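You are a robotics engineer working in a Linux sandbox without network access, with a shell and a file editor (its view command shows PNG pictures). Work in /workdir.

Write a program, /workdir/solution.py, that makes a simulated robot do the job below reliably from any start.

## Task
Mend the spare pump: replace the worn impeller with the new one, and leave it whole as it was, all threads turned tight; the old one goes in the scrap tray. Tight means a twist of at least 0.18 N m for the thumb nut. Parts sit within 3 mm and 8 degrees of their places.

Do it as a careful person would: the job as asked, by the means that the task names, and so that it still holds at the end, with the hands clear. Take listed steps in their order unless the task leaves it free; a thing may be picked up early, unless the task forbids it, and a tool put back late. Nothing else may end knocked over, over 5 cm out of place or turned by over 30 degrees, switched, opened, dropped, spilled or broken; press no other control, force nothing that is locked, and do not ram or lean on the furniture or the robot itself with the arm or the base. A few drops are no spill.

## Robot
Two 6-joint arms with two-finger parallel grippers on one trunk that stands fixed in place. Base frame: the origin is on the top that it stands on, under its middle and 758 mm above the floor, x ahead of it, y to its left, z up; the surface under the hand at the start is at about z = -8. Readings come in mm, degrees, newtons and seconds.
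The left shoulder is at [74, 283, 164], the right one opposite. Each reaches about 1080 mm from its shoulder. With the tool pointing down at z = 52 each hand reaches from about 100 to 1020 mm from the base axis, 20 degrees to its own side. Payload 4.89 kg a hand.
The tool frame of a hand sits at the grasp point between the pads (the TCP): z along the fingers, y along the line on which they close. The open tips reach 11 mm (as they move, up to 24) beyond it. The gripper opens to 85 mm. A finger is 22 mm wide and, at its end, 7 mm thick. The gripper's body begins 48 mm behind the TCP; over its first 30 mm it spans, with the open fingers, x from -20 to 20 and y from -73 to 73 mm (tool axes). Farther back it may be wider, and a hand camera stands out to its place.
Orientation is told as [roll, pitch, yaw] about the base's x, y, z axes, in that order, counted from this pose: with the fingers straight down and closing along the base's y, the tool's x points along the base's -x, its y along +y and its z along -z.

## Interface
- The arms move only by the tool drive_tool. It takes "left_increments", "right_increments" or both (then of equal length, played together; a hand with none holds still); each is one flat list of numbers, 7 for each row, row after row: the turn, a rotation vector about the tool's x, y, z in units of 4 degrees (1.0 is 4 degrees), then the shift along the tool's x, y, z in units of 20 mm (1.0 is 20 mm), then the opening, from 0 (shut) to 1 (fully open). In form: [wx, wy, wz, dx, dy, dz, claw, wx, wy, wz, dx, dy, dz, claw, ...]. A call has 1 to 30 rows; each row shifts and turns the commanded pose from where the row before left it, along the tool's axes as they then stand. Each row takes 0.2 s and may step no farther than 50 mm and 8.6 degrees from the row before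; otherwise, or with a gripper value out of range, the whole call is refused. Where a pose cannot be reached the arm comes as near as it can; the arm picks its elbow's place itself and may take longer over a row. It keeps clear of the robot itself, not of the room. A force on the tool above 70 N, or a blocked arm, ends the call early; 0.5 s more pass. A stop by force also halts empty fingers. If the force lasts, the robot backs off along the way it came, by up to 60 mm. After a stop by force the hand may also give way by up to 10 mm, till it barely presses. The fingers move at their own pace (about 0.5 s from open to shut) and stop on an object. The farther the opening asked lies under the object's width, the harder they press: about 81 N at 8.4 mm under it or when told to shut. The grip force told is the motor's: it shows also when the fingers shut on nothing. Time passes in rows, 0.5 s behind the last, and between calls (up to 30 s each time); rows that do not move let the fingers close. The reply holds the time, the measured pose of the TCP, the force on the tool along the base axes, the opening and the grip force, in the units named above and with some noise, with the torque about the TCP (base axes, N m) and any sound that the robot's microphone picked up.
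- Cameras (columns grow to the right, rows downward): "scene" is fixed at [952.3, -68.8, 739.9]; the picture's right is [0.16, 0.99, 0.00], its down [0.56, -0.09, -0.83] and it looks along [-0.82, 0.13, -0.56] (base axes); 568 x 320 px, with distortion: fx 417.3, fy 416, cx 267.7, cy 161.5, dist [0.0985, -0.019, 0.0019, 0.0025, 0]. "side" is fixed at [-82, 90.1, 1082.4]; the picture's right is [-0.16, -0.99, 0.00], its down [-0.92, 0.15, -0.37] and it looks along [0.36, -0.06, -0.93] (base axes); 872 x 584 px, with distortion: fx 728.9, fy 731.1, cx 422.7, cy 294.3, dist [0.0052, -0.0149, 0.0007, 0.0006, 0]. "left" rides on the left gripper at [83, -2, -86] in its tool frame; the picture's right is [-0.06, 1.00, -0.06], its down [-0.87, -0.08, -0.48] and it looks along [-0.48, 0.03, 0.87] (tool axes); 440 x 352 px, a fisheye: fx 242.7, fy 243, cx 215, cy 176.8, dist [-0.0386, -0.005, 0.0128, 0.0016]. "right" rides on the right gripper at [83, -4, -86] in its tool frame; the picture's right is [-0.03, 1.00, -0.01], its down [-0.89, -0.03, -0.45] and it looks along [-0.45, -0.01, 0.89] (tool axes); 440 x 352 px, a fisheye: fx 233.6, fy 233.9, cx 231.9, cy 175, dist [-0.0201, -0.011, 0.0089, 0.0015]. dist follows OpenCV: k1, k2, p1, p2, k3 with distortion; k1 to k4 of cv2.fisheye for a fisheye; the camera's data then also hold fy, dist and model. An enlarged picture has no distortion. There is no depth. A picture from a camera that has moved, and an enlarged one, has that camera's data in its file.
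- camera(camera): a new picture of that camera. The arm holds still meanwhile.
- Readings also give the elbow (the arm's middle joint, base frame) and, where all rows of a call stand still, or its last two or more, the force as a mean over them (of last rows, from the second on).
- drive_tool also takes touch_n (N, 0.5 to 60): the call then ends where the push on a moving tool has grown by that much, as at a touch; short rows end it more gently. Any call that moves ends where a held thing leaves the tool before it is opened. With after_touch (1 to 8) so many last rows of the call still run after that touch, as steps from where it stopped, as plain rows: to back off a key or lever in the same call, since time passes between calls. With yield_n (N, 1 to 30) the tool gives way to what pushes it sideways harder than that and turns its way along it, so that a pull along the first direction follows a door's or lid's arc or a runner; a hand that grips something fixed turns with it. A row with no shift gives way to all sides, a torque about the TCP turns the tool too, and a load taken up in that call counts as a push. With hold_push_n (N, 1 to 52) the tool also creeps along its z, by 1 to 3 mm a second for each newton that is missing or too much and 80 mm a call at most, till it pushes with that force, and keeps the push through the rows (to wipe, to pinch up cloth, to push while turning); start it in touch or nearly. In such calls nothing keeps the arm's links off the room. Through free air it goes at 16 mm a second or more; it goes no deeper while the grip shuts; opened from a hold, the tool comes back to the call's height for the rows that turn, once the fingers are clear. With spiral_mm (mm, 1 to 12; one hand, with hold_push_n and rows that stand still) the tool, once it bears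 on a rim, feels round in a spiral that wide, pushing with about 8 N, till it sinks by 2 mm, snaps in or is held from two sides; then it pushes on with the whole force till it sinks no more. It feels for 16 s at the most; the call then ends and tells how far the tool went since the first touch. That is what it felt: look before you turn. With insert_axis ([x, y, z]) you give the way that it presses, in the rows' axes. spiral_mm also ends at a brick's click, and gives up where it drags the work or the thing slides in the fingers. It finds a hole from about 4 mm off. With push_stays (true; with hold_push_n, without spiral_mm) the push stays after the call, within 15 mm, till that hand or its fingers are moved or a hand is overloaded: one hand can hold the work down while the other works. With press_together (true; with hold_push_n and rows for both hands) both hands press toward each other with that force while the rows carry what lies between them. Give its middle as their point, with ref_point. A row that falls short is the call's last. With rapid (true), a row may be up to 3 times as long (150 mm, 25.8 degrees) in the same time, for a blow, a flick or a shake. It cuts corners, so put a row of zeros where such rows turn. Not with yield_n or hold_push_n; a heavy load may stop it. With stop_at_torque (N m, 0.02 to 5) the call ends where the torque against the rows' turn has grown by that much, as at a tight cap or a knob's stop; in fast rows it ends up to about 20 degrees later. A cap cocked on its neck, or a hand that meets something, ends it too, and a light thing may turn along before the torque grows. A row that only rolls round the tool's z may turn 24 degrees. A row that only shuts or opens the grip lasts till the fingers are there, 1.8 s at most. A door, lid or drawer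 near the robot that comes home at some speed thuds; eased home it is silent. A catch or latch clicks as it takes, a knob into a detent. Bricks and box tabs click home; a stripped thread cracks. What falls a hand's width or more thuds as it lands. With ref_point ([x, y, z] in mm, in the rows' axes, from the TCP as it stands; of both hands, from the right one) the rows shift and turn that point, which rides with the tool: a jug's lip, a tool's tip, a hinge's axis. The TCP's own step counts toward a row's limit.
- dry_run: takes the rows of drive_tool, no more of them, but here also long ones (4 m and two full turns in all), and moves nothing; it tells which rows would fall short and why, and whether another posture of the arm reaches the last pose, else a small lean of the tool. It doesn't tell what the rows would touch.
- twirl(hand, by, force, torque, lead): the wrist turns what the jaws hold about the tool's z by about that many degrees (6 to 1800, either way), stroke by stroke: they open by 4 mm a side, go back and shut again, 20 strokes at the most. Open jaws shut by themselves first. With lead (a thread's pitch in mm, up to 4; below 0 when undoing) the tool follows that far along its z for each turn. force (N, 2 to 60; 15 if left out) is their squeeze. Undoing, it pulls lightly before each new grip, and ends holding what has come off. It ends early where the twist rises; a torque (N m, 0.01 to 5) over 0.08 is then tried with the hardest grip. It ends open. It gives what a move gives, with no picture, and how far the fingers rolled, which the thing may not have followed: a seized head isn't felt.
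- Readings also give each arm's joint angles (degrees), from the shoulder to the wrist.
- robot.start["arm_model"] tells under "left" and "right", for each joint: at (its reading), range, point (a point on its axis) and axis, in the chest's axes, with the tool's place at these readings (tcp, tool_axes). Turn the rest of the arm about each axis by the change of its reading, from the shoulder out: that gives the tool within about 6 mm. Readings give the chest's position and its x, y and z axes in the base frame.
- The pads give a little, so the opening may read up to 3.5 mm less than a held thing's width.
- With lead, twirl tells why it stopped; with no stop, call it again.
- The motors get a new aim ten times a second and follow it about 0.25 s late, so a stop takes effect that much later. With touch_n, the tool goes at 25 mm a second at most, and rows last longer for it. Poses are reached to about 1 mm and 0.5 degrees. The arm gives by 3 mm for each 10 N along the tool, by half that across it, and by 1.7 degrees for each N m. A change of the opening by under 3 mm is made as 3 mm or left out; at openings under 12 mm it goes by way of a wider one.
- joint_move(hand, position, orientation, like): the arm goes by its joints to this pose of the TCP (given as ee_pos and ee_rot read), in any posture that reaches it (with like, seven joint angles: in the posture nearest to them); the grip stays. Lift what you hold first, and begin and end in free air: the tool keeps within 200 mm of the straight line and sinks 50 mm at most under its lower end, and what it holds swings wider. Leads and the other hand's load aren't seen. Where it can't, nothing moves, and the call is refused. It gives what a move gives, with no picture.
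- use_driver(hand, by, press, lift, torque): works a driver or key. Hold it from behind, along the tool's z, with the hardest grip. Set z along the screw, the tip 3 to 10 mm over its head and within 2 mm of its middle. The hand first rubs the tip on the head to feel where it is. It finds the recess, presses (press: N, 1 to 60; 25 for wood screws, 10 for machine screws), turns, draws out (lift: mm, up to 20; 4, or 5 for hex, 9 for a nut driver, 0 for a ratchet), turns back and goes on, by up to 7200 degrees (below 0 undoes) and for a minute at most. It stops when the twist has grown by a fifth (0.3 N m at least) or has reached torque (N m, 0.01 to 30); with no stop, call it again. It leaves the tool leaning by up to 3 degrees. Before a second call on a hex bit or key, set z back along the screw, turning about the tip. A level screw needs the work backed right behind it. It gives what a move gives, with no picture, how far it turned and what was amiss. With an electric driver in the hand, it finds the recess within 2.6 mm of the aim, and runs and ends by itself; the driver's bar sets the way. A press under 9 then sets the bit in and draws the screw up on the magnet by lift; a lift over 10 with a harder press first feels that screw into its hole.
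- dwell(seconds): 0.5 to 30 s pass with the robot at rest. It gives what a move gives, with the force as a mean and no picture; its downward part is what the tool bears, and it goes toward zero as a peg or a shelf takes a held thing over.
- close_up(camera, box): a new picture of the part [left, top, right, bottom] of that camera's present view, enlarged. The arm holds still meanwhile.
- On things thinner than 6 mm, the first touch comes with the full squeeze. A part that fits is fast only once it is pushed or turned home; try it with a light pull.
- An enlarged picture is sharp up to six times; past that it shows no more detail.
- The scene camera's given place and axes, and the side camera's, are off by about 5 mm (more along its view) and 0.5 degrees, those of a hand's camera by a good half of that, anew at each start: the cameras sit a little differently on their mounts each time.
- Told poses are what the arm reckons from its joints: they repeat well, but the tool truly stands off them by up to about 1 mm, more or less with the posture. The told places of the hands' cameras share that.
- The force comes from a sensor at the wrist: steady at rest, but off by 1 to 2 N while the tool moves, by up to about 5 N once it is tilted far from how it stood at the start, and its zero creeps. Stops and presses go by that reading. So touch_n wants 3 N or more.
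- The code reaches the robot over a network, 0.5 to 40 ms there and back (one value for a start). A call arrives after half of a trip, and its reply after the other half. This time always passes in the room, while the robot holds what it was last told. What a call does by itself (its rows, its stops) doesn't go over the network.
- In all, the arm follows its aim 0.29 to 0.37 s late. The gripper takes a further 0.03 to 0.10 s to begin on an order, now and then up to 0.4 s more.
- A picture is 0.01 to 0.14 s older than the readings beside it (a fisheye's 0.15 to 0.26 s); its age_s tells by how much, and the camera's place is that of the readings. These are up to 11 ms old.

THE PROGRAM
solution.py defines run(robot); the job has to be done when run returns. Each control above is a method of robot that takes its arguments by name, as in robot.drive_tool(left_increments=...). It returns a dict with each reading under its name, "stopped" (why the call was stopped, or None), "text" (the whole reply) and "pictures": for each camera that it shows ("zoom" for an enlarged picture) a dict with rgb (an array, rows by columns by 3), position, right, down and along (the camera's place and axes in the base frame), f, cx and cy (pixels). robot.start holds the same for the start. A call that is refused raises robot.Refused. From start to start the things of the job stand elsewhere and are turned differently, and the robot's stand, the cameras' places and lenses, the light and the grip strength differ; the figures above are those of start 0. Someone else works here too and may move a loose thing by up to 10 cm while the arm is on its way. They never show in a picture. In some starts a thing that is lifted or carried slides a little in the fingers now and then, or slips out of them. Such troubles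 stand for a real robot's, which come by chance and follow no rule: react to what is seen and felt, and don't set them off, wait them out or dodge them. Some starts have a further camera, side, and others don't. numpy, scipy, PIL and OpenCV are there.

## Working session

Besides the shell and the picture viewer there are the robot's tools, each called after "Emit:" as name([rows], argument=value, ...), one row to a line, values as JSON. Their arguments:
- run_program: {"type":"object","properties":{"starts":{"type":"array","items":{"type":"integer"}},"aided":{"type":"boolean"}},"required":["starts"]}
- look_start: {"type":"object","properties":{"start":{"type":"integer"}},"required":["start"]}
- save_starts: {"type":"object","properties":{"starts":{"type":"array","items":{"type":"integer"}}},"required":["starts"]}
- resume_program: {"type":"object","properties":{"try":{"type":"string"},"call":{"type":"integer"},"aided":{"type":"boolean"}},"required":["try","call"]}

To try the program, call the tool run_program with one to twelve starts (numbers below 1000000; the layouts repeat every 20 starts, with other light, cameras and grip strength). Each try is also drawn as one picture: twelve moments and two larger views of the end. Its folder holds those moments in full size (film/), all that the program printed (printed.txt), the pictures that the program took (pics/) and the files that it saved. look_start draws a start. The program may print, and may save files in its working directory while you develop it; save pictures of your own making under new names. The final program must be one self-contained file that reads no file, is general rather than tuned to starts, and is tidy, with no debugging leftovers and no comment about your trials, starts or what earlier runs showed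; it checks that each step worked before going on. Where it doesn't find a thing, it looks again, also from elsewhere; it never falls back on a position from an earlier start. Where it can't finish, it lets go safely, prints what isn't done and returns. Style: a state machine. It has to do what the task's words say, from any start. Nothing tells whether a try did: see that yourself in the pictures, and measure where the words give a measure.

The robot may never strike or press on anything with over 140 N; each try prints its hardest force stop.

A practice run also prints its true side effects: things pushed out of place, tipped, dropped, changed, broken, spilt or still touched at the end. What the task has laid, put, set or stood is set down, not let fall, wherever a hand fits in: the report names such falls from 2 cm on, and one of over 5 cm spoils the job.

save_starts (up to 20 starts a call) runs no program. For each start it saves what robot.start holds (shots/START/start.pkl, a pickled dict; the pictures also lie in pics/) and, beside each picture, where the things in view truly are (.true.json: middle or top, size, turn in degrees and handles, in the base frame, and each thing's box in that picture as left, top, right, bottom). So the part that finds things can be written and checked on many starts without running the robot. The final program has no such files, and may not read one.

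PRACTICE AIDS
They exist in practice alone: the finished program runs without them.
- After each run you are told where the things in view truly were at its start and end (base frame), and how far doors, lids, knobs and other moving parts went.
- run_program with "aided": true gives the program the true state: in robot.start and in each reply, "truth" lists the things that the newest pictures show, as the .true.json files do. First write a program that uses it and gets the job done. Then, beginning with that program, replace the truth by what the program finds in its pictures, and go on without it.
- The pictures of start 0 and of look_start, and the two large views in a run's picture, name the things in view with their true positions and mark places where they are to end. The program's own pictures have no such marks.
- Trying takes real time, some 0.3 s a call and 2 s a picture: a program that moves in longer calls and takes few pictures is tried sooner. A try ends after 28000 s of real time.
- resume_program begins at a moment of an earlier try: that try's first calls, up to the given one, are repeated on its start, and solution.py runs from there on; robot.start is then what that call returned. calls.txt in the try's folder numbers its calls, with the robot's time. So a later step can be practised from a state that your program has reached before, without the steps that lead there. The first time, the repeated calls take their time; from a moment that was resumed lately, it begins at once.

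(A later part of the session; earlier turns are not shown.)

```bash
cd /workdir && cat src/d_vision.py src/d_vision2.py
```

```text
# ---------------------------------------------------------------- seeing

def sample(image, pixels):
    flat = pixels.reshape(-1, pixels.shape[-2], 2).astype(np.float32)
    values = cv2.remap(image, flat, None, cv2.INTER_LINEAR, borderMode=cv2.BORDER_CONSTANT)
    return values.reshape(pixels.shape[:-1] + image.shape[2:])


class View:
    """A picture, its camera, and the pose and opening of the hand that took it."""

    def __init__(self, picture, tcp, axes, width):
        self.rgb = np.ascontiguousarray(picture["rgb"])
        self.size = np.array(self.rgb.shape[1::-1])
        self.told_eye = np.array(picture["position"], float)
        self.told_axes = np.array([picture[key] for key in ("right", "down", "along")], float).T
        self.focal = np.array([picture["f"], picture.get("fy", picture["f"])])
        self.centre = np.array([picture["cx"], picture["cy"]])
        self.fisheye = list(picture["dist"]) if picture.get("model") == "fisheye" else None
        self.fingers = Body(fingers_shape(width), tcp, axes, np.ones(3))
        self.shade = cv2.GaussianBlur(np.log(self.rgb.astype(np.float32) + 25), (0, 0), 0.9)
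        self._grains = {}
        self.mount(np.zeros(6))

    def mount(self, error):
        """Correct the told camera by a shift and a turn along its own axes."""
        self.eye = self.told_eye + self.told_axes @ error[:3]
        self.axes = self.told_axes @ turned(error[3:])
        return self

    def project(self, points):
        local = (points - self.eye) @ self.axes
        if self.fisheye is None:
            return self.centre + self.focal * local[..., :2] / np.maximum(local[..., 2:], 1.0)
        angle = np.arctan2(np.linalg.norm(local[..., :2], axis=-1, keepdims=True), local[..., 2:])
        bent = angle * np.polyval([*self.fisheye[::-1], 1.0], np.minimum(angle, 1.2) ** 2)
        return self.centre + self.focal * bent * unit(local[..., :2])

    def shows(self, pixels, margin=2):
        return ((pixels > margin) & (pixels < self.size - 1 - margin)).all(-1)

    def pixels_per_mm(self, point):
        return self.focal[0] / np.linalg.norm(point - self.eye)

    def colours(self, pixels):
        """Logarithms of red, green and blue at the pixels."""
        smooth = cv2.GaussianBlur(self.rgb.astype(np.float32), (0, 0), 0.9)
        return np.moveaxis(np.log(sample(smooth, pixels) + 8), -1, 0)

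    def grain(self, blur):
        """Direction of the edges near each pixel, as a vector at twice their angle; contrast matters little."""
        blur = max(1, round(blur))
        if blur not in self._grains:
            gx = cv2.Sobel(self.shade, cv2.CV_32F, 1, 0, scale=0.125)
            gy = cv2.Sobel(self.shade, cv2.CV_32F, 0, 1, scale=0.125)
            power = (gx * gx + gy * gy).sum(2)
            floor = 2e-4 + 3 * np.median(power) + 0.5 * cv2.GaussianBlur(power, (0, 0), 3)
            field = np.dstack([(gx * gx - gy * gy).sum(2), (2 * gx * gy).sum(2)]) / (power + floor)[..., None]
            self._grains[blur] = cv2.GaussianBlur(field, (0, 0), blur)
        return self._grains[blur]

    def hidden(self, points, screens):
        steps = np.linspace(0.65, 12.5, 48)[:, None, None] ** 2
        rays = points + steps * unit(self.eye - points)
        hidden = np.zeros(len(points), bool)
        for body in [self.fingers, *screens]:
            hidden |= body.shape.contains(body.to_own(rays)).any(0)
        return hidden

    def visible_edges(self, body, screens):
        """Edge points of the body in its own frame, where they show, and the edges' normals there."""
        point, tangent, outward = body.shape.edges(body.to_own(self.eye)).transpose(1, 0, 2)
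        pixel = self.project(body.to_world(point))
        normal = unit(self.project(body.to_world(point + 0.2 * tangent)) - pixel)[:, ::-1] * [1, -1]
        keep = self.shows(pixel) & ~self.hidden(body.to_world(point + 0.1 * outward), screens)
        return point[keep], pixel[keep], normal[keep]

    def nearest_edges(self, pixel, normal, reach):
        """How far along each normal the picture has an edge, and how clearly."""
        offsets = np.arange(-math.ceil(reach) - 2, math.ceil(reach) + 3)
        line = pixel[:, None] + offsets[:, None] * normal[:, None]
        along = (normal[:, ::-1] * [1, -1])[:, None]
        left, middle, right = (sample(self.shade, np.clip(line + k * along, 0, self.size - 1)) for k in (-2, 0, 2))
        profile = (left + middle + right) / 3
        across = np.linalg.norm(profile[:, 2:] - profile[:, :-2], axis=-1) / 2
        aslant = np.linalg.norm(right - left, axis=-1)[:, 2:-2] / 4
        before, here, after, offsets = across[:, :-2], across[:, 1:-1], across[:, 2:], offsets[2:-2]
        clarity = here ** 2 / (here ** 2 + 0.02 ** 2) * ((here >= before) & (here > after) & (aslant < 0.45 * here))
        best = (clarity * np.exp(-(offsets / reach) ** 2)).argmax(1)
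        pick = np.arange(len(pixel)), best
        bend = np.minimum(before[pick] - 2 * here[pick] + after[pick], -1e-6)
        return offsets[best] + np.clip((before[pick] - after[pick]) / (2 * bend), -0.5, 0.5), clarity[pick]


def lattice(reach, step):
    """Level shifts on a grid within a radius."""
    line = np.arange(-round(reach / step), round(reach / step) + 1) * step
    x, y = np.meshgrid(line, line)
    near = np.hypot(x, y) <= reach + step / 2
    return np.c_[x[near], y[near], np.zeros(near.sum())]


def scan(views, guesses, shifts, blur, screens=()):
    """For each guess its best shift; returns (score, body), best first."""
    results = []
    for guess in guesses:
        score = np.zeros(len(shifts))
        for view in views:
            edges = [(body, *view.visible_edges(body, [*guess.whole, *screens])) for body in guess.whole]
            edges = np.vstack([np.c_[body.to_world(point), normal] for body, point, _, normal in edges])
            if len(edges) < 15:
                continue
            edges = edges[::1 + len(edges) // 220]
            point, (nx, ny) = edges[:, :3], edges[:, 3:].T
            grain = sample(view.grain(blur * view.pixels_per_mm(guess.middle)), view.project(point + shifts[:, None]))
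            score += (grain[..., 0] * (nx * nx - ny * ny) + grain[..., 1] * 2 * nx * ny).mean(1) / len(views)
        results.append((score.max(), guess.moved(shifts[score.argmax()])))
    return sorted(results, key=lambda result: -result[0])


def fit_round(views, build, numbers, spread, reach, screens):
    """Pair the bodies' edges with the nearest edges of the pictures and take one robust least-squares step."""
    bodies, pairs = build(numbers), []
    for view in views:
        for index, body in enumerate(bodies):
            point, pixel, normal = view.visible_edges(body, [*bodies, *screens])
            if len(point):
                span = max(2.5, reach * view.pixels_per_mm(body.middle))
                offset, clarity = view.nearest_edges(pixel, normal, span)
                pairs.append((view, index, point, normal, (pixel * normal).sum(1) + offset, clarity, span))
    if not pairs:
        return numbers, 0.0, 0.0

    def misses(trial):
        placed = build(trial)
        return np.concatenate([((view.project(placed[index].to_world(point)) * normal).sum(1) - goal) / (0.35 * span)
                               for view, index, point, normal, goal, _, span in pairs])

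    clarity = np.concatenate([pair[5] for pair in pairs])
    miss = misses(numbers)
    slope = np.stack([(misses(numbers + 0.01 * nudge) - miss) / 0.01 for nudge in np.diag(spread)], 1)
    step = np.zeros(len(spread))
    for _ in range(6):
        weighted = slope.T * (0.1 * clarity / (1 + (miss + slope @ step) ** 2))
        step = -np.linalg.solve(weighted @ slope + np.eye(len(spread)), weighted @ miss + numbers / spread)
    numbers = numbers + step * spread
    found = (np.abs(misses(numbers)) < 2) & (clarity > 0.3)
    return numbers, found.sum() / max(60, len(found)), np.percentile(np.abs(slope @ step), 95)


def fit(views, build, spread, reaches, screens=()):
    """Adjust the numbers that build() turns into bodies until their edges lie on the pictures' edges.

    spread: how far each number is expected to lie from zero; reaches: the search width of each stage, in mm.
    Returns the numbers, and the share of the edges that was found in place.
    """
    numbers, share = np.zeros(len(spread)), 0.0
    for reach in reaches:
        for _ in range(4):
            numbers, share, change = fit_round(views, build, numbers, np.asarray(spread, float), reach, screens)
            if change < 0.25:
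                break
    return numbers, share


def settle(views, guess, spread, screens=(), reaches=(1.6, 1.0, 0.6, 0.45)):
    """Fit one body; spread is its leeway in x, y, z and about them. Returns the share of edges found and the body."""
    numbers, share = fit(views, lambda n: guess.moved(n[:3], n[3:]).whole, spread, reaches, screens)
    return share, guess.moved(numbers[:3], numbers[3:])


class Chart:
    """A level plane as one view shows it, drawn from straight above, with colours relative to the board's wood."""

    CELL = 2.0
    PLANE = np.stack(np.meshgrid(np.arange(20, 620, CELL), np.arange(-640, 640, CELL), 0.0, indexing="ij"), -1)[:, :, 0]

    def __init__(self, view, z):
        self.view, self.points = view, self.PLANE + z * UP
        pixels = view.project(self.points)
        self.seen = view.shows(pixels)
        red, green, blue = view.colours(pixels)
        glow = np.where(self.seen, green + 3 * np.minimum(red - blue, 2 * (green - blue)), -np.inf)
        wood = glow >= np.percentile(glow[self.seen], 86)
        self.redder, self.yellower, self.lighter = (
            tint - np.median(tint[wood]) for tint in (red - green, green - blue, green))
        self.warmer = self.redder + self.yellower

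    def patches(self, mask, grain):
        """The connected parts of the mask that are at least so many mm wide, largest first, each as its points."""
        kernel = np.ones((1 + 2 * round(grain / self.CELL / 2),) * 2, np.uint8)
        mask = cv2.morphologyEx((mask & self.seen).astype(np.uint8), cv2.MORPH_CLOSE, np.ones((5, 5), np.uint8))
        count, labels = cv2.connectedComponents(cv2.morphologyEx(mask, cv2.MORPH_OPEN, kernel))
        return sorted((self.points[labels == k] for k in range(1, count)), key=len, reverse=True)

    def board(self):
        """The outline of the wooden board, or None."""
        best, outline = 0, None
        for patch in self.patches((cv2.blur(self.warmer, (5, 5)) > -0.09) & (self.lighter + self.redder > -0.9), 24)[:1]:
            for yaw in range(90):
                own, spans = patch @ spun(yaw)[:, :2], []
                for column in own.T:
                    counts, bounds = np.histogram(column, np.arange(-900, 900, 3 * self.CELL))
                    full = np.flatnonzero(counts > 0.4 * counts.max())
                    spans.append((bounds[full[0]], bounds[full[-1] + 1]))
                low, high = np.transpose(spans)
                cover = 2 * ((own > low) & (own < high)).all(1).sum() - np.prod(high - low) / self.CELL ** 2
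                if cover > best and 160 < min(high - low) < 320 and 480 < max(high - low) < 900:
                    corners = np.array([low, (high[0], low[1]), high, (low[0], high[1])])
                    best, outline = cover, Polygon(corners @ spun(yaw)[:2, :2].T)
        return outline

    def _middles(self, mask, board, least, most, grain=6):
        middles = [at_height(cv2.minAreaRect(patch[:, :2].astype(np.float32))[0], patch[0, 2])
                   for patch in self.patches(mask, grain) if least < len(patch) * self.CELL ** 2 < most]
        return [middle for middle in middles if board.depth(middle[:2]) > -70]

    def blue_things(self, board):
        return self._middles(self.warmer < -0.5, board, 5000, 45000)

    def red_things(self, board):
        return self._middles((self.redder > 0.12) & (self.redder > self.yellower + 0.2), board, 4500, 16000)

    def yellow_things(self, board):
        return self._middles((self.yellower > 0.13) & (self.redder < 0.2), board, 150, 3000)

    def odd_things(self, board, known):
        """Middles of whatever shows besides the known bodies."""
        edgy = sum(np.hypot(*np.gradient(tint)) for tint in (self.lighter, self.warmer)) > 0.09
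        mask = (edgy & (self.lighter > -1.1)) | (self.warmer < -0.5) | (self.yellower > 0.15)
        depth = board.depth(self.points[..., :2])
        mask = (mask | ((depth > 8) & (self.warmer < -0.14) & (self.lighter > -1.1))) & self.seen & (depth > -110)
        mask[mask] = ~self.view.hidden(self.points[mask], known)
        return self._middles(mask, board, 250, 14000, grain=12)
```

```bash
cd /workdir && cat src/e_arm.py; sed -n 1,330p src/f_job.py
```

```text
# ---------------------------------------------------------------- one arm

FULL_OPENING = 85.0


class Trouble(Exception):
    """A step did not work out."""


class Arm:
    """Moves one hand. A pose is the TCP and the angles (yaw, pitch, roll); yaw runs on with the wrist, unwrapped."""

    def __init__(self, robot, side):
        self.robot, self.side, self.reply = robot, side, robot.start
        self.sign = 1 if side == "left" else -1
        model = robot.start["arm_model"][side]
        self.base = np.add(model["point"][0], robot.start["chest position"])
        self.wrist_offset = abs(np.dot(np.subtract(model["point"][6], model["point"][0]), model["axis"][1]))
        self.wrist_range = model["range"][6][1] - 6
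        self.opening = FULL_OPENING
        self.mount_error = np.zeros(6)
        self.first_view = self._view(robot.start["pictures"][side])

    def read(self, name):
        return self.reply[f"{self.side}_{name}"]

    @property
    def tcp(self):
        return np.array(self.read("ee_pos"), float)

    @property
    def angles(self):
        joints, (roll, pitch, yaw) = self.read("joint angles"), self.read("ee_rot")
        wound = self.sign * (joints[6] - joints[0])
        return np.array([wound + wrap(yaw - wound), pitch, roll])

    @property
    def yaw(self):
        return self.angles[0]

    @property
    def axes(self):
        return tool_axes(*self.angles)

    @property
    def width(self):
        return self.read("width")

    @property
    def force(self):
        return np.array(self.reply.get(f"{self.side}_mean force", self.read("contact_force")), float)

    @property
    def twist(self):
        return self.read("torque")[2]

    def middle_yaw(self, point):
        """The yaw that has the wrist in the middle of its range with the tool straight down over the point."""
        swing = math.degrees(math.asin(min(1.0, self.wrist_offset / max(apart(point, self.base), 1.0))))
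        return bearing(np.subtract(point[:2], self.base[:2])) + self.sign * swing

    def rows(self, *legs, step=40.0, turn=8.0):
        """Rows for legs of (shift, change of the angles, opening or None), in base axes, from the present pose."""
        angles, rows = self.angles, []
        for shift, change, opening in legs:
            if opening is not None:
                self.opening = float(np.clip(opening, 0, FULL_OPENING))
            count = max(1, math.ceil(np.linalg.norm(shift) / step), math.ceil(np.linalg.norm(change) / turn))
            for _ in range(count):
                before, angles = tool_axes(*angles), angles + np.divide(change, count)
                rotation = np.degrees(cv2.Rodrigues(before.T @ tool_axes(*angles))[0].ravel())
                rows.append([*(rotation / 4), *(before.T @ np.divide(shift, 20.0 * count)), self.opening / FULL_OPENING])
        return rows

    def still(self, count, opening=None):
        return self.rows(*[(np.zeros(3), np.zeros(3), opening)] * count)

    def rolling(self, angle, pace=23.9, lead=0.0):
        """Rows that turn the wrist counter-clockwise as seen from above, rising by the lead with each turn."""
        count = max(1, math.ceil(abs(angle) / pace))
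        return [[0, 0, -angle / count / 4, 0, 0, -angle / count / 360 * lead / 20, self.opening / FULL_OPENING]] * count

    def drive(self, rows, **options):
        """Play the rows; returns why they were stopped, or None."""
        for first in range(0, len(rows), 30):
            flat = [round(float(number), 6) for row in rows[first:first + 30] for number in row]
            self.reply = self.robot.drive_tool(**{f"{self.side}_increments": flat}, **options)
            if self.reply["stopped"]:
                break
        return self.reply["stopped"]

    def legs(self, poses, opening=None):
        point, angles, legs = self.tcp, self.angles, []
        for goal, *turn in poses:
            aim = np.array([*turn, 0.0, 0.0][:3], float)
            legs.append((goal - point, aim - angles, opening))
            point, angles = np.asarray(goal, float), aim
        return legs

    def move(self, *poses, opening=None, step=40.0, rest=0):
        """Go through free air by way of poses (point, yaw[, pitch[, roll]])."""
        rows = []
        for leg in self.legs(poses, opening):
            rows += self.still(1 if rows else 0) + self.rows(leg, step=step, turn=20.0)
        stopped = self.drive(rows + self.still(rest), rapid=True)
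        if stopped or np.linalg.norm(self.tcp - poses[-1][0]) > 8 or abs(self.yaw - poses[-1][1]) > 5:
            raise Trouble(f"the {self.side} hand did not get to {np.round(poses[-1][0])}: {stopped or 'it fell short'}")

    def feel_to(self, pose, touch, step=5.0):
        """Go to the pose, but stop at a push of so many newtons; returns how far the hand stayed above it."""
        self.drive(self.rows(*self.legs([pose]), step=step, turn=2.0), touch_n=touch)
        return self.tcp[2] - pose[0][2]

    def shift(self, shift, step=10.0, rest=0, **options):
        """Shift the aim of the hand from where it is now, whatever the hand is touching."""
        return self.drive(self.rows((shift, np.zeros(3), None), step=step) + self.still(rest), **options)

    def set_opening(self, opening, rest=0):
        self.drive(self.still(1 + rest, opening))

    def _view(self, picture):
        return View(picture, self.tcp, self.axes, self.width).mount(self.mount_error)

    def look(self):
        return self._view(self.robot.camera(camera=self.side)["pictures"][self.side])

    def look_at(self, point, radius):
        """An enlarged picture of what lies within the radius of the point."""
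        lens = self.first_view
        point = lens.fingers.to_world((point - self.tcp) @ self.axes)
        half = min(max(radius * lens.pixels_per_mm(point), 30), lens.size.min() / 2 - 1)
        middle = np.clip(lens.project(point), half, lens.size - half)
        box = [int(number) for number in (*(middle - half), *(middle + half))]
        return self._view(self.robot.close_up(camera=self.side, box=box)["pictures"]["zoom"])


# ---------------------------------------------------------------- the job

TRAVEL_Z = 215.0         # above the board: whatever is held clears the pump
LOOKOUTS = ((290, 0, 410), (330, 150, 400), (330, -150, 400), (400, 0, 430))
GOOD_FIT = 0.62          # share of a body's edges that has to be found in place
FINGER_ROOM = 13.0       # how much wider than a part the fingers open
PITCH = 1.27             # of the tie rods' thread
TIGHT = 0.30             # N m
WORN_TINT = 0.3          # how much less yellow than the new impeller the worn one is


def impeller_tint(view, body, screens):
    """How yellow, as against rust red, the impeller's disc looks."""
    own = lattice(18, 1.5)
    points = body.to_world(own[np.linalg.norm(own, axis=1) > 11] + 10 * UP)
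    pixels = view.project(points)
    red, green, blue = view.colours(pixels[view.shows(pixels) & ~view.hidden(points, screens)])
    return float(np.median(2 * green - red - blue))


class Job:
    def __init__(self, robot):
        self.arm, self.other_arm = Arm(robot, "left"), Arm(robot, "right")
        self.board, self.board_z = None, 0.0
        self.foot = self.tray = None
        self.stack = pump_parts()   # what is on the pump
        self.spare = Part(STAGE_IMPELLER, None)
        self.waiting = [self.spare]  # what is still to be fitted, the next part last
        self.scrap = None           # the worn impeller, once it is in the tray
        self.part = None            # what is being worked on
        self.held = None            # its body in the frame of the hand
        self.brass_tint = None

    # ------------------------------------------------------------ what is where

    @property
    def pump(self):
        return assembled(self.foot, self.stack)

    def in_hand(self):
        return [self.held.out_of(self.arm.tcp, self.arm.axes)] if self.held else []

    def seated(self, part):
        return Body(part.kind.shape, self.foot.to_world(part.seat) + part.slack * UP, self.foot.axes, self.foot.scale)

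    def standing(self, kind, point, yaw):
        return Body(kind.shape, at_height(point, self.board_z), spun(yaw), self.foot.scale)

    def surroundings(self, part):
        others = [other.body for other in self.waiting if other is not part and other.body]
        return [*self.pump.whole, self.tray, *others]

    def clearance(self, part, pose):
        """The least gap between the hand, open round the part at that pose, and all else."""
        balls = hand_balls(self.width_of(part) + FINGER_ROOM)
        centres = pose[0] + balls[:, :3] @ tool_axes(*pose[1:]).T
        gaps = [(body.shape.distance(body.to_own(centres)) - balls[:, 3]).min() for body in self.surroundings(part)]
        return min(*gaps, self.board.depth(centres[-1, :2]) + 45)

    def width_of(self, part):
        return part.kind.width * self.foot.scale[0]

    def grip_point(self, part, body):
        return body.on_axis(part.kind.tips) + tip_reach(self.width_of(part)) * UP

    def yaw_near_middle(self, point, yaw, period=360.0):
        middle = self.arm.middle_yaw(point)
        return middle + wrap(yaw - middle, period)

    def carrying_pose(self, origin, yaw, part_yaw=None, period=0):
        """The pose of the hand, near that yaw, that has the held part upright at the origin."""
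        axes = tool_axes(yaw)
        axis = axes @ self.held.axes[:, 2]
        axes = turned(unit(np.cross(axis, UP)) * math.degrees(math.acos(np.clip(axis[2], -1, 1)))) @ axes
        if period:
            axes = spun(wrap(part_yaw - bearing(axes @ self.held.axes[:, 0]), period)) @ axes
        return (origin - axes @ self.held.origin, *tool_angles(axes, yaw))

    # ------------------------------------------------------------ moving

    def travel(self, point, *angles, opening=None):
        """Go up, across and down to a pose."""
        arm, z = self.arm, max(self.board_z + TRAVEL_Z, point[2])
        poses = [(at_height(arm.tcp, z), *arm.angles)] if arm.tcp[2] < z - 5 else []
        if max(z, arm.tcp[2]) > point[2] + 5:
            poses.append((at_height(point, max(z, arm.tcp[2])), *angles))
        arm.move(*poses, (np.asarray(point, float), *angles), opening=opening, rest=2)

    def touch_height(self, point, yaw, highest, lowest):
        """The height of the surface under the point, felt with the shut fingertips."""
        reach = tip_reach(0)
        self.travel(at_height(point, highest + reach), yaw, opening=0)
        if self.arm.feel_to((at_height(point, lowest + reach), yaw), touch=4, step=2.5) < 1.5:
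            raise Trouble("the fingertips found nothing to touch")
        z = self.arm.tcp[2]
        self.arm.drive(self.arm.still(6), hold_push_n=3)
        LOG("touch", z - reach, self.arm.tcp[2] - reach, self.arm.force)
        return self.arm.tcp[2] - reach

    def grip(self, part, pose):
        """From just above it, take the part."""
        arm, width = self.arm, self.width_of(part)
        arm.move((pose[0] + (part.kind.shape.height - part.kind.tips + 6) * UP, *pose[1:]), opening=width + FINGER_ROOM)
        if arm.feel_to(pose, touch=8) > 2:
            raise Trouble(f"the fingers met something on their way to the {part.kind.name}")
        arm.set_opening(width - 9, rest=2)
        if not -4.5 < arm.width - width < 2.5:
            raise Trouble(f"the fingers did not close on the {part.kind.name}")

    def let_go(self, part):
        self.arm.set_opening(self.width_of(part) + FINGER_ROOM, rest=1)
        self.held = None

    # ------------------------------------------------------------ looking

    def lookouts(self):
        for point in LOOKOUTS:
            self.travel(np.array(point, float), 0.0)
            yield self.arm.look()

    def look_down_on(self, point, radius, above):
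        """A picture with the camera straight over the point."""
        yaw = self.arm.middle_yaw(point)
        self.travel(point + 83 * heading(yaw) + above * UP, yaw, opening=None if self.held else FULL_OPENING)
        return self.arm.look_at(point, radius)

    def spot_pump(self, view, sizes):
        """The foot's rough place, from a blue thing in the view and a closer look at it; or None."""
        for point in Chart(view, self.board_z + 50).blue_things(self.board)[:3]:
            above = self.look_down_on(at_height(point, self.board_z + 120), 105, 115)
            guesses = [assembled(Body(FOOT, at_height(point, self.board_z), spun(yaw), size), self.stack)
                       for yaw in range(0, 180, 6) for size in sizes]
            score, foot = scan([above], guesses, lattice(42, 3), 2.5, self.in_hand())[0]
            if score > 0.14:
                return foot, above
        return None, None

    def ring_of_views(self):
        centre, views = self.foot.on_axis(NUT_SEAT), []
        for turn in (-120, 0, 120):
            self.travel(centre + 82 * UP, self.arm.middle_yaw(centre) + turn, opening=FULL_OPENING)
            views.append(self.arm.look_at(centre, 74))
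        return views

    def calibrate(self, above, ring, tall):
        """Fit the pump's place and size, the nuts' heights and the camera's mount to the views."""
        rough = [assembled(Body(FOOT, at_height(self.foot.origin, self.board_z), spun(self.foot.yaw + turn), sized(wide, tall)),
                           self.stack) for turn in (-3, 0, 3) for wide in np.arange(0.88, 1.13, 0.04)]
        seen = [scan([view.mount(np.zeros(6))], rough, lattice(16, 1.5), 1.5)[0][1] for view in ring]
        origin, yaw, wide = (np.mean(values, 0) for values in zip(*((b.origin, wrap(b.yaw - self.foot.yaw), b.scale[0]) for b in seen)))
        lens = np.mean([(origin - body.origin) @ view.axes for view, body in zip(ring, seen)], 0)

        def build(numbers):
            self.arm.mount_error = np.r_[lens, 0, 0, 0] + numbers[:6]
            for view in (above, *ring):
                view.mount(self.arm.mount_error)
            self.stack[-2].slack, self.stack[-1].slack = 1 + numbers[6:8]
            foot = Body(FOOT, origin + [*numbers[8:10], 0], turned(numbers[10:13]) @ spun(self.foot.yaw + yaw),
                        sized(wide + numbers[13], tall + numbers[14]))
            return assembled(foot, self.stack).whole

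        spread = [2.5, 2.5, 5, 0.4, 0.4, 0.4, 1.5, 1.5, 2, 2, 0.2, 0.2, 2, 0.04, 0.002]
        numbers, share = fit([above, *ring], build, spread, (4, 2.5, 1.6, 1.0, 0.6))
        self.foot = build(numbers)[0]
        LOG("calib", share, self.foot.origin, self.foot.yaw, self.foot.tilt, self.foot.scale[1:], self.arm.mount_error, 1 + numbers[6:8])
        if share < 0.7:
            raise Trouble("the views of the pump do not agree")

    def pump_yaw(self):
        """The hand's yaw for work on the shaft: the fingers close across the line of the tie rods."""
        return self.yaw_near_middle(self.foot.origin, self.foot.yaw, 180)

    def view_pump(self, yaw):
        """A picture of the pump from over it, or from beside it where a held part is in the way."""
        self.travel(self.foot.on_axis(NUT_SEAT) + 90 * UP + (83 * heading(yaw) if self.held else 0), yaw)
        top = self.seated(self.stack[-1]).top[2] if self.stack else self.foot.on_axis(STAGE_SEATS[0])[2]
        return self.arm.look_at(at_height(self.foot.origin, top - 10), 78)

    def fit_pump(self, views, reach):
        guesses = [self.pump.moved(turn=turn * UP) for turn in (-6, -3, 0, 3, 6)]
        guess = scan(views, guesses, lattice(reach, 1.0), 1.0, self.in_hand())[0][1]
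        return settle(views, guess, [2, 2, 0.3, 0.01, 0.01, 3], self.in_hand())

    def check_pump(self, yaw):
        """Look whether the pump stands where it stood, and find it again if not; returns the last picture."""
        view = self.view_pump(yaw)
        share, foot = self.fit_pump([view], 8)
        LOG("pump", share, foot.origin - self.foot.origin, wrap(foot.yaw - self.foot.yaw)); SHOW(view, foot.whole, self.in_hand())
        if share > GOOD_FIT and apart(foot.origin, self.foot.origin) < 0.7 and abs(wrap(foot.yaw - self.foot.yaw)) < 0.6:
            return view
        if share <= GOOD_FIT:
            foot = next(filter(None, (self.spot_pump(view, [self.foot.scale])[0] for view in self.lookouts())), None)
            if foot is None:
                raise Trouble("the pump is not to be found")
        self.foot = replace(self.foot, origin=at_height(foot.origin, self.board_z),
                            axes=self.foot.axes @ spun(wrap(foot.yaw - self.foot.yaw, 180)))
        middle = self.arm.middle_yaw(self.foot.origin)
        views = [self.view_pump(middle + turn) for turn in (-90, 90)]
        share, foot = self.fit_pump(views, 8)
        LOG("pump again", share, foot.origin, foot.yaw)
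        if share <= GOOD_FIT:
            raise Trouble("the pump does not look as it should")
        self.foot = replace(foot, origin=at_height(foot.origin, self.board_z))
        return views[-1]

    def look_in_hand(self):
        """See how the part sits in the fingers now."""
        arm, body = self.arm, self.in_hand()[0]
        view = arm.look_at(body.middle, min(self.part.kind.radius, 55) + 14)
        share, seen = settle([view], body, [1, 1, 0.5, 1, 1, 2 if self.part.kind.symmetry else 0.01], self.pump.whole)
        LOG("in hand", self.part.kind.name, share, (seen.origin - body.origin) @ arm.axes, seen.into(arm.tcp, arm.axes).origin, seen.tilt, wrap(seen.yaw - body.yaw)); SHOW(view, [seen], self.pump.whole)
        self.held = seen.into(arm.tcp, arm.axes)

    def grip_yaw(self, part, body):
        point = self.grip_point(part, body)
        turns = (body.yaw, body.yaw + 180) if part.kind is PUMP_HEAD else range(0, 360, 15)
        yaws = [yaw for yaw in (self.yaw_near_middle(point, turn) for turn in turns)
                if abs(yaw - self.arm.middle_yaw(point)) < self.arm.wrist_range - 8]
        return max(yaws, key=lambda yaw: min(self.clearance(part, (point, yaw)), 22) - 0.01 * abs(yaw - self.pump_yaw()))

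    def recognise(self, part, view, point, reach):
        """The part's body if the view shows it standing within reach of the point, else None."""
        kind, screens = part.kind, self.surroundings(part)
        guesses = [self.standing(kind, point, turn) for turn in kind.turns(5)]
        fits = [settle([view], body, [2, 2, 0.4, 0.01, 0.01, 4 if kind.symmetry else 0.01], screens)
                for _, body in scan([view], guesses, lattice(reach, 1.0), 0.8, screens)[:2]]
        share, body = max(fits, key=lambda result: result[0])
        LOG("recognise", kind.name, share, body.origin - at_height(point, self.board_z), body.yaw); SHOW(view, [body], screens)
        return body if share > GOOD_FIT else None

    def look_closely(self, part):
        """Hover over the place where the part was last seen; returns the picture if it is there, else None."""
        kind, body = part.kind, part.body
        self.travel(self.grip_point(part, body) + (kind.shape.height - kind.tips + 35) * UP, self.grip_yaw(part, body),
                    opening=self.width_of(part) + FINGER_ROOM + 12)
        view = self.arm.look_at(body.middle, kind.radius + 24)
        seen = self.recognise(part, view, body.origin, 22)
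        part.body = seen or body
        return seen and view

    def search(self, part):
        """Look for the part from above, first round its last place, then all along the board."""
        last, corners = part.body.origin, self.board.corners
        ends = max(((corners[k] + corners[k + 1], corners[k - 1] + corners[k - 2]) for k in (0, 1)), key=lambda pair: apart(*pair))
        stations = [(ends[0] * share + ends[1] * (1 - share)) / 2 for share in (0.2, 0.5, 0.75)]
        for station in [last, *sorted(stations, key=lambda station: apart(station, last))]:
            view = self.look_down_on(at_height(station, self.board_z), 210, TRAVEL_Z + 30)
            points = Chart(view, self.board_z + 10).odd_things(self.board, self.surroundings(part))
            LOG("search", station, np.round(points))
            for point in sorted(points, key=lambda point: apart(point, last) - 3 * min(self.board.depth(point[:2]), 0))[:4]:
                body = self.recognise(part, self.arm.look_at(point, part.kind.radius + 30), point, 24)
                if body:
                    part.body = body
                    return
        raise Trouble(f"the {part.kind.name} is not to be found")

    def go_to(self, part):
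        """Hover over a loose part, wherever it is by now; returns the picture of it."""
        for _ in range(3):
            view = self.look_closely(part)
            if view:
                return view
            self.search(part)
        raise Trouble(f"the {part.kind.name} cannot be made out")

    # ------------------------------------------------------------ the states; each returns the next one

    def clear_way(self):
        """Swing the other arm round to its far side."""
        arm = self.other_arm
        start, radius = bearing(arm.tcp - arm.base), apart(arm.tcp, arm.base)
        twist = arm.yaw - arm.middle_yaw(arm.tcp)
        poses = []
        for share in np.linspace(0, 1, 24):
            point = arm.base + (radius + (540 - radius) * share) * heading(start + (-120 - start) * share)
            poses.append((at_height(point, 430), arm.middle_yaw(point) + twist * (1 - share)))
        if arm.drive(arm.rows(*arm.legs(poses), step=90, turn=20), rapid=True):
            raise Trouble("the right arm met something on its way aside")
        return self.survey

    def survey(self):
        for view in self.lookouts():
            self.board = Chart(view, self.board_z).board() or self.board
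            if self.board is None:
                continue
            chart = Chart(view, self.board_z + 15)
            self.hints = chart.yellow_things(self.board)
            for point in chart.red_things(self.board)[:1]:
                self.tray = Body(TRAY, at_height(point, self.board_z), np.eye(3), np.ones(3))
                self.foot, self.above = self.spot_pump(view, [sized(0.95, 0.97), sized(1.03, 1.06)])
                if self.foot:
                    return self.measure
        raise Trouble("the board, the pump or the scrap tray is not to be seen")

    def measure(self):
        centre = self.foot.origin
        yaw = self.arm.middle_yaw(centre)
        top = self.touch_height(centre, yaw, 175, 110)
        spot, yaw = self.free_spot(self.stack[-1], self.hints)
        self.board_z = self.touch_height(spot, yaw, 24, -20)
        LOG("touch", top, self.board_z, spot)
        self.calibrate(self.above, self.ring_of_views(), (top - self.board_z) / (HEAD_SEAT + HEAD.height))
        self.above = None
        return self.inspect_spare

    def free_spot(self, part, avoid=()):
        """A place on the board near the pump with room for the part and the hand; and the hand's yaw there."""
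        spots = at_height(self.foot.origin, self.board_z) + lattice(420, 10)
        room = np.min([body.shape.distance(body.to_own(spots + 5 * UP)) for body in self.surroundings(part)]
                      + [np.linalg.norm((spots - point)[:, :2], axis=1) - 30 for point in avoid], 0) - part.kind.radius
        edge = self.board.depth(spots[:, :2]) - part.kind.radius
        reach = [np.linalg.norm((spots - arm.base)[:, :2], axis=1) for arm in (self.arm, self.other_arm)]
        cost = (np.linalg.norm(spots - self.foot.origin, axis=1)
                + 10 * np.maximum(42 - room, 0) + 10 * np.maximum(22 - edge, 0))
        usable = np.flatnonzero((room > 12) & (edge > 0) & (reach[0] > 270) & (reach[1] > 200))
        for spot in spots[usable[np.argsort(cost[usable])]][:300]:
            body = self.standing(part.kind, spot, 0.0)
            point = self.grip_point(part, body)
            for turn in sorted(range(-135, 136, 15), key=abs):
                yaw = self.arm.middle_yaw(spot) + turn
                if self.clearance(part, (point, yaw)) > 18:
                    return spot, yaw
        raise Trouble(f"the board has no room for the {part.kind.name}")

    def inspect_spare(self):
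        hint = max(self.hints, key=lambda point: apart(point, self.foot.origin), default=self.foot.origin)
        self.spare.body = self.standing(STAGE_IMPELLER, hint, 0.0)
        self.search(self.spare)
        view = self.go_to(self.spare)
        self.brass_tint = impeller_tint(view, self.spare.body, [self.spare.body])
```

```bash
cd /workdir && sed -n '331,$p' src/f_job.py; cat dev/harness.py dev/mk.py
```

```text
        LOG("tint", self.brass_tint)
        return self.choose

    def choose(self):
        if self.scrap is None:
            self.part = self.stack[-1]
            return self.unscrew if self.part.kind is THUMB_NUT else self.lift_off
        if self.waiting:
            self.part = self.waiting[-1]
            return self.fetch
        return self.tighten

    def take_nut(self, nut, turn):
        """Grip a nut on its rod, with the wrist that far from its middle."""
        point = self.grip_point(nut, self.seated(nut))
        yaw = self.arm.middle_yaw(point) + turn
        self.travel(point + 45 * UP, yaw, opening=self.width_of(nut) + FINGER_ROOM)
        self.rest = self.arm.force
        self.grip(nut, (point, yaw))
        LOG("nut gripped", self.arm.tcp - point, self.arm.force - self.rest, self.arm.width - self.width_of(nut), self.arm.read("grasp_force"))

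    def unscrew(self):
        arm, nut = self.arm, self.part
        width, swing = self.width_of(nut), arm.wrist_range - 2
        self.check_pump(self.pump_yaw())
        self.take_nut(nut, -swing)
        start = arm.tcp
        for stroke in range(14):
            arm.drive(arm.rolling(2 * swing, lead=PITCH) + arm.rows((2.5 * UP, np.zeros(3), None)) + arm.still(2))
            LOG("stroke", stroke, arm.reply["stopped"], arm.tcp - start, arm.force - self.rest, arm.twist)
            if self.rest[2] - arm.force[2] < 2.8:
                break
            arm.drive(arm.rows((-2.5 * UP, np.zeros(3), None)) + arm.still(1, width + 9) + arm.rolling(-2 * swing)
                      + arm.still(1) + arm.still(1, width - 4.5))
        else:
            raise Trouble("a thumb nut does not come off")
        self.held = self.seated(nut).moved((arm.tcp - start)[2] * UP).into(arm.tcp, arm.axes)
        self.stack.remove(nut)
        self.waiting.insert(-1, nut)
        arm.shift(16 * UP, step=4, touch_n=6)
        return self.set_aside

    def lift_off(self):
        arm, part = self.arm, self.part
        view = self.check_pump(self.pump_yaw() + (0 if part.kind is PUMP_HEAD else 25))
        if part.kind is STAGE_IMPELLER:
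            tint = impeller_tint(view, self.seated(part), self.pump.whole)
            LOG("tint", tint, self.brass_tint)
            part.worn = tint < self.brass_tint - WORN_TINT
        point, yaw = self.grip_point(part, self.seated(part)), self.pump_yaw()
        self.travel(at_height(point, self.foot.top[2] + 50), yaw, opening=self.width_of(part) + FINGER_ROOM)
        rest = arm.force
        self.grip(part, (point, yaw))
        LOG("gripped", part.kind.name, arm.tcp - point, arm.force - rest, arm.width - self.width_of(part), arm.read("grasp_force"))
        self.held = self.seated(part).into(arm.tcp, arm.axes)
        self.stack.remove(part)
        rise = (part.kind.entry - part.seat[2]) * self.foot.scale[2] + 6
        for k in range(5):
            arm.shift(rise / 5 * UP, step=5, rest=2)
            LOG("   up", arm.reply["stopped"], arm.tcp - point, arm.force - rest)
        if part.worn:
            self.spare.seat = part.seat
            return self.discard
        self.waiting.insert(-1, part)
        return self.set_aside

    def put_down(self, spot, yaw):
        arm, part = self.arm, self.part
        self.travel(*self.carrying_pose(spot + 30 * UP, yaw))
        self.look_in_hand()
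        arm.move(self.carrying_pose(spot + 8 * UP, yaw))
        short = arm.feel_to(self.carrying_pose(spot - 8 * UP, yaw), touch=4, step=2.5)
        f = arm.force
        arm.drive(arm.still(6), hold_push_n=3)
        part.body = self.in_hand()[0]
        LOG("put", part.kind.name, short - 8, f, part.body.origin - spot, arm.force)
        self.let_go(part)

    def set_aside(self):
        self.put_down(*self.free_spot(self.part))
        self.part.body = self.standing(self.part.kind, self.part.body.origin, self.part.body.yaw)
        return self.choose

    def discard(self):
        view = self.look_down_on(self.tray.origin, 170, TRAVEL_Z + 20)
        points = Chart(view, self.board_z + 22).red_things(self.board)
        self.tray = replace(self.tray, origin=at_height(points[0], self.board_z))
        spot = self.tray.origin + 4 * UP
        self.put_down(spot, self.yaw_near_middle(spot, -90))
        self.scrap = self.part
        return self.choose

    def fetch(self):
        arm, part = self.arm, self.part
        self.go_to(part)
        try:
            self.grip(part, (self.grip_point(part, part.body), self.grip_yaw(part, part.body)))
        except Trouble as trouble:
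            LOG("trouble", trouble)
            return self.fetch
        self.held = part.body.into(arm.tcp, arm.axes)
        return self.screw_on if part.kind is THUMB_NUT else self.fit_on

    def offer_pose(self, height):
        """The pose that has the held part in line with its seat, its underside at that height of the pump."""
        part = self.part
        return self.carrying_pose(self.foot.to_world([*part.seat[:2], height]), self.pump_yaw(), self.foot.yaw, part.kind.symmetry)

    def fit_on(self):
        arm, part = self.arm, self.part
        self.check_pump(self.pump_yaw())
        self.travel(*self.offer_pose(part.kind.entry + 22))
        self.look_in_hand()
        arm.move(self.offer_pose(part.kind.entry + 8), rest=2)
        rest = arm.force
        for height in np.linspace(part.kind.entry - 3, part.seat[2], 7):
            pose = self.offer_pose(height)
            arm.drive(arm.rows(*arm.legs([pose]), step=2.5) + arm.still(2), touch_n=25)
            LOG("   down", height, arm.reply["stopped"], arm.tcp - pose[0], arm.force - rest, arm.read("torque"))
        arm.drive(arm.still(8), hold_push_n=22)
        LOG("   push", arm.reply["stopped"], arm.tcp - pose[0], arm.force - rest, arm.read("torque"))
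        if arm.tcp[2] - pose[0][2] > 2:
            raise Trouble("not seated")
        arm.drive(arm.still(4), hold_push_n=2)
        self.let_go(part)
        self.waiting.remove(part)
        self.stack.append(part)
        return self.choose

    def screw_on(self):
        arm, nut = self.arm, self.part
        width, swing = self.width_of(nut), arm.wrist_range - 2
        self.check_pump(self.pump_yaw())
        tip = self.foot.to_world([*nut.seat[:2], ROD_TOP])
        yaw = arm.middle_yaw(tip) + swing
        self.travel(*self.carrying_pose(tip + 22 * UP, yaw))
        self.look_in_hand()
        arm.move(self.carrying_pose(tip + 6 * UP, yaw), rest=2)
        rest = arm.force
        seat = self.carrying_pose(self.foot.to_world(nut.seat), yaw)[0]
        arm.feel_to(self.carrying_pose(tip - 10 * UP, yaw), touch=4, step=1.5)
        LOG("nut touch", arm.reply["stopped"], arm.tcp - seat, arm.force - rest)
        arm.drive(arm.rolling(-2 * swing, 14), hold_push_n=4, stop_at_torque=0.15)
        LOG("first", arm.reply["stopped"], arm.tcp - seat, arm.force - rest, arm.twist, arm.yaw - yaw)
        arm.shift(3 * UP, rest=2)
        LOG("pull", arm.tcp - seat, arm.force - rest)
        arm.shift(-2 * UP, rest=2)
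        for stroke in range(10):
            arm.drive(arm.still(1, width + 9) + arm.rolling(yaw - arm.yaw) + arm.still(1) + arm.still(1, width - 6))
            stopped = arm.drive(arm.rolling(-2 * swing, lead=PITCH), stop_at_torque=0.1)
            LOG("stroke", stroke, stopped, arm.tcp - seat, arm.force - rest, arm.twist, arm.yaw - yaw, arm.read("grasp_force"))
            if stopped:
                break
        self.let_go(nut)
        nut.slack = 0.0
        self.waiting.remove(nut)
        self.stack.append(nut)
        return self.choose

    def tighten(self):
        arm = self.arm
        self.check_pump(self.pump_yaw())
        for nut in self.stack[-2:] * 2:
            self.take_nut(nut, 150)
            yaw = arm.yaw
            stopped = arm.drive(arm.rolling(-150, 5), stop_at_torque=TIGHT)
            t = arm.twist
            arm.drive(arm.still(3))
            LOG("tight", stopped, arm.yaw - yaw, t, arm.twist)
            self.let_go(nut)
        self.check_pump(self.pump_yaw())
        return None
import sys, types, pickle, base64, time, traceback
import numpy as np, cv2
np.set_printoptions(precision=2, suppress=True, linewidth=200)
M = types.ModuleType('mend'); sys.modules['mend'] = M
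exec(compile(SRC, 'mend', 'exec'), M.__dict__)
FULL = []
class Counted:
    def __init__(s, robot, n): s.__dict__.update(robot=robot, n=n, t=0)
    def __getattr__(s, k):
        f = getattr(s.robot, k)
        if k in ('start', 'Refused'): return f
        def g(**kw):
            s.n += 1; r = f(**kw); s.t = r.get('time_s', s.t)
            extra = {k: v for k, v in r.items() if not k.startswith(('left_', 'right_', 'chest', 'head pan', 'left joints', 'right joints', 'stopped')) and k not in ('text', 'pictures', 'truth', 'time_s', 'stopped')}
            if r.get('stopped') and 'as was asked' not in r['stopped'] and 'amount asked' not in r['stopped']: M.LOG('      !!', r['stopped'])
            if extra and k not in ('camera', 'close_up', 'dry_run'): M.LOG('      !', str(extra)[:300])
            return r
        return g
def run(robot):
    R = Counted(robot, CALL); out = open('log.txt', 'w'); views = []
    def LOG(*a): print(f'[{R.n} {R.t:.0f}]', *[f'{x:.2f}' if isinstance(x, float) else x.replace('stopped in ', '').replace(' (left hand)', '').replace('the force on the tool changed by as much as was asked', 'touch').replace('the torque grew by the amount asked', 'torque').split('; the commanded')[0] if isinstance(x, str) else x for x in a], file=out, flush=True)
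    def SHOW(view, bodies, screens=()):
        views.append((R.n, state.__name__, {k: v for k, v in view.__dict__.items() if k not in ('shade', '_grains')}, bodies, list(screens)))
    M.LOG, M.SHOW = LOG, SHOW
    exec(PATCH, M.__dict__)
    if STATE:
        job, name = pickle.loads(base64.b64decode(STATE))
        for a in (job.arm, job.other_arm):
            a.robot = R
            if 'left_ee_pos' in robot.start: a.reply = robot.start
        state = getattr(job, name)
    else:
        job = M.Job(R); state = job.clear_way
    states = {}
    try:
        while state:
            for a in (job.arm, job.other_arm): a.robot = None
            keep = job.arm.first_view.shade; job.arm.first_view.shade = None
            states[R.n] = pickle.dumps((job, state.__name__))
            job.arm.first_view.shade = keep
            for a in (job.arm, job.other_arm): a.robot = R
            LOG('==', state.__name__, job.part.kind.name if job.part else '')
            state = job.step(state) if hasattr(job, 'step') else state()
        print('END ok', R.n)
    except Exception as e:
        LOG(traceback.format_exc()); print('END', R.n, repr(e))
    pickle.dump(states, open('states.pkl', 'wb')); pickle.dump(views, open('views.pkl', 'wb'))
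"""mk.py [patch.py|-] [run call]"""
import sys,glob,pickle,base64
src=''.join(open(f).read() for f in sorted(glob.glob('/workdir/src/*.py')))
a=sys.argv[1:]; patch=open(a[0]).read() if a and a[0]!='-' else ''
st,call='',0
if len(a)>2: call=int(a[2]); st=base64.b64encode(pickle.load(open(f'/workdir/runs/{a[1]}/states.pkl','rb'))[call]).decode()
compile(src,'mend','exec'); open('/workdir/dev/mend.py','w').write(src)
open('/workdir/solution.py','w').write(f'SRC={src!r}\nPATCH={patch!r}\nSTATE={st!r}\nCALL={call}\n'+open('/workdir/dev/harness.py').read())
```

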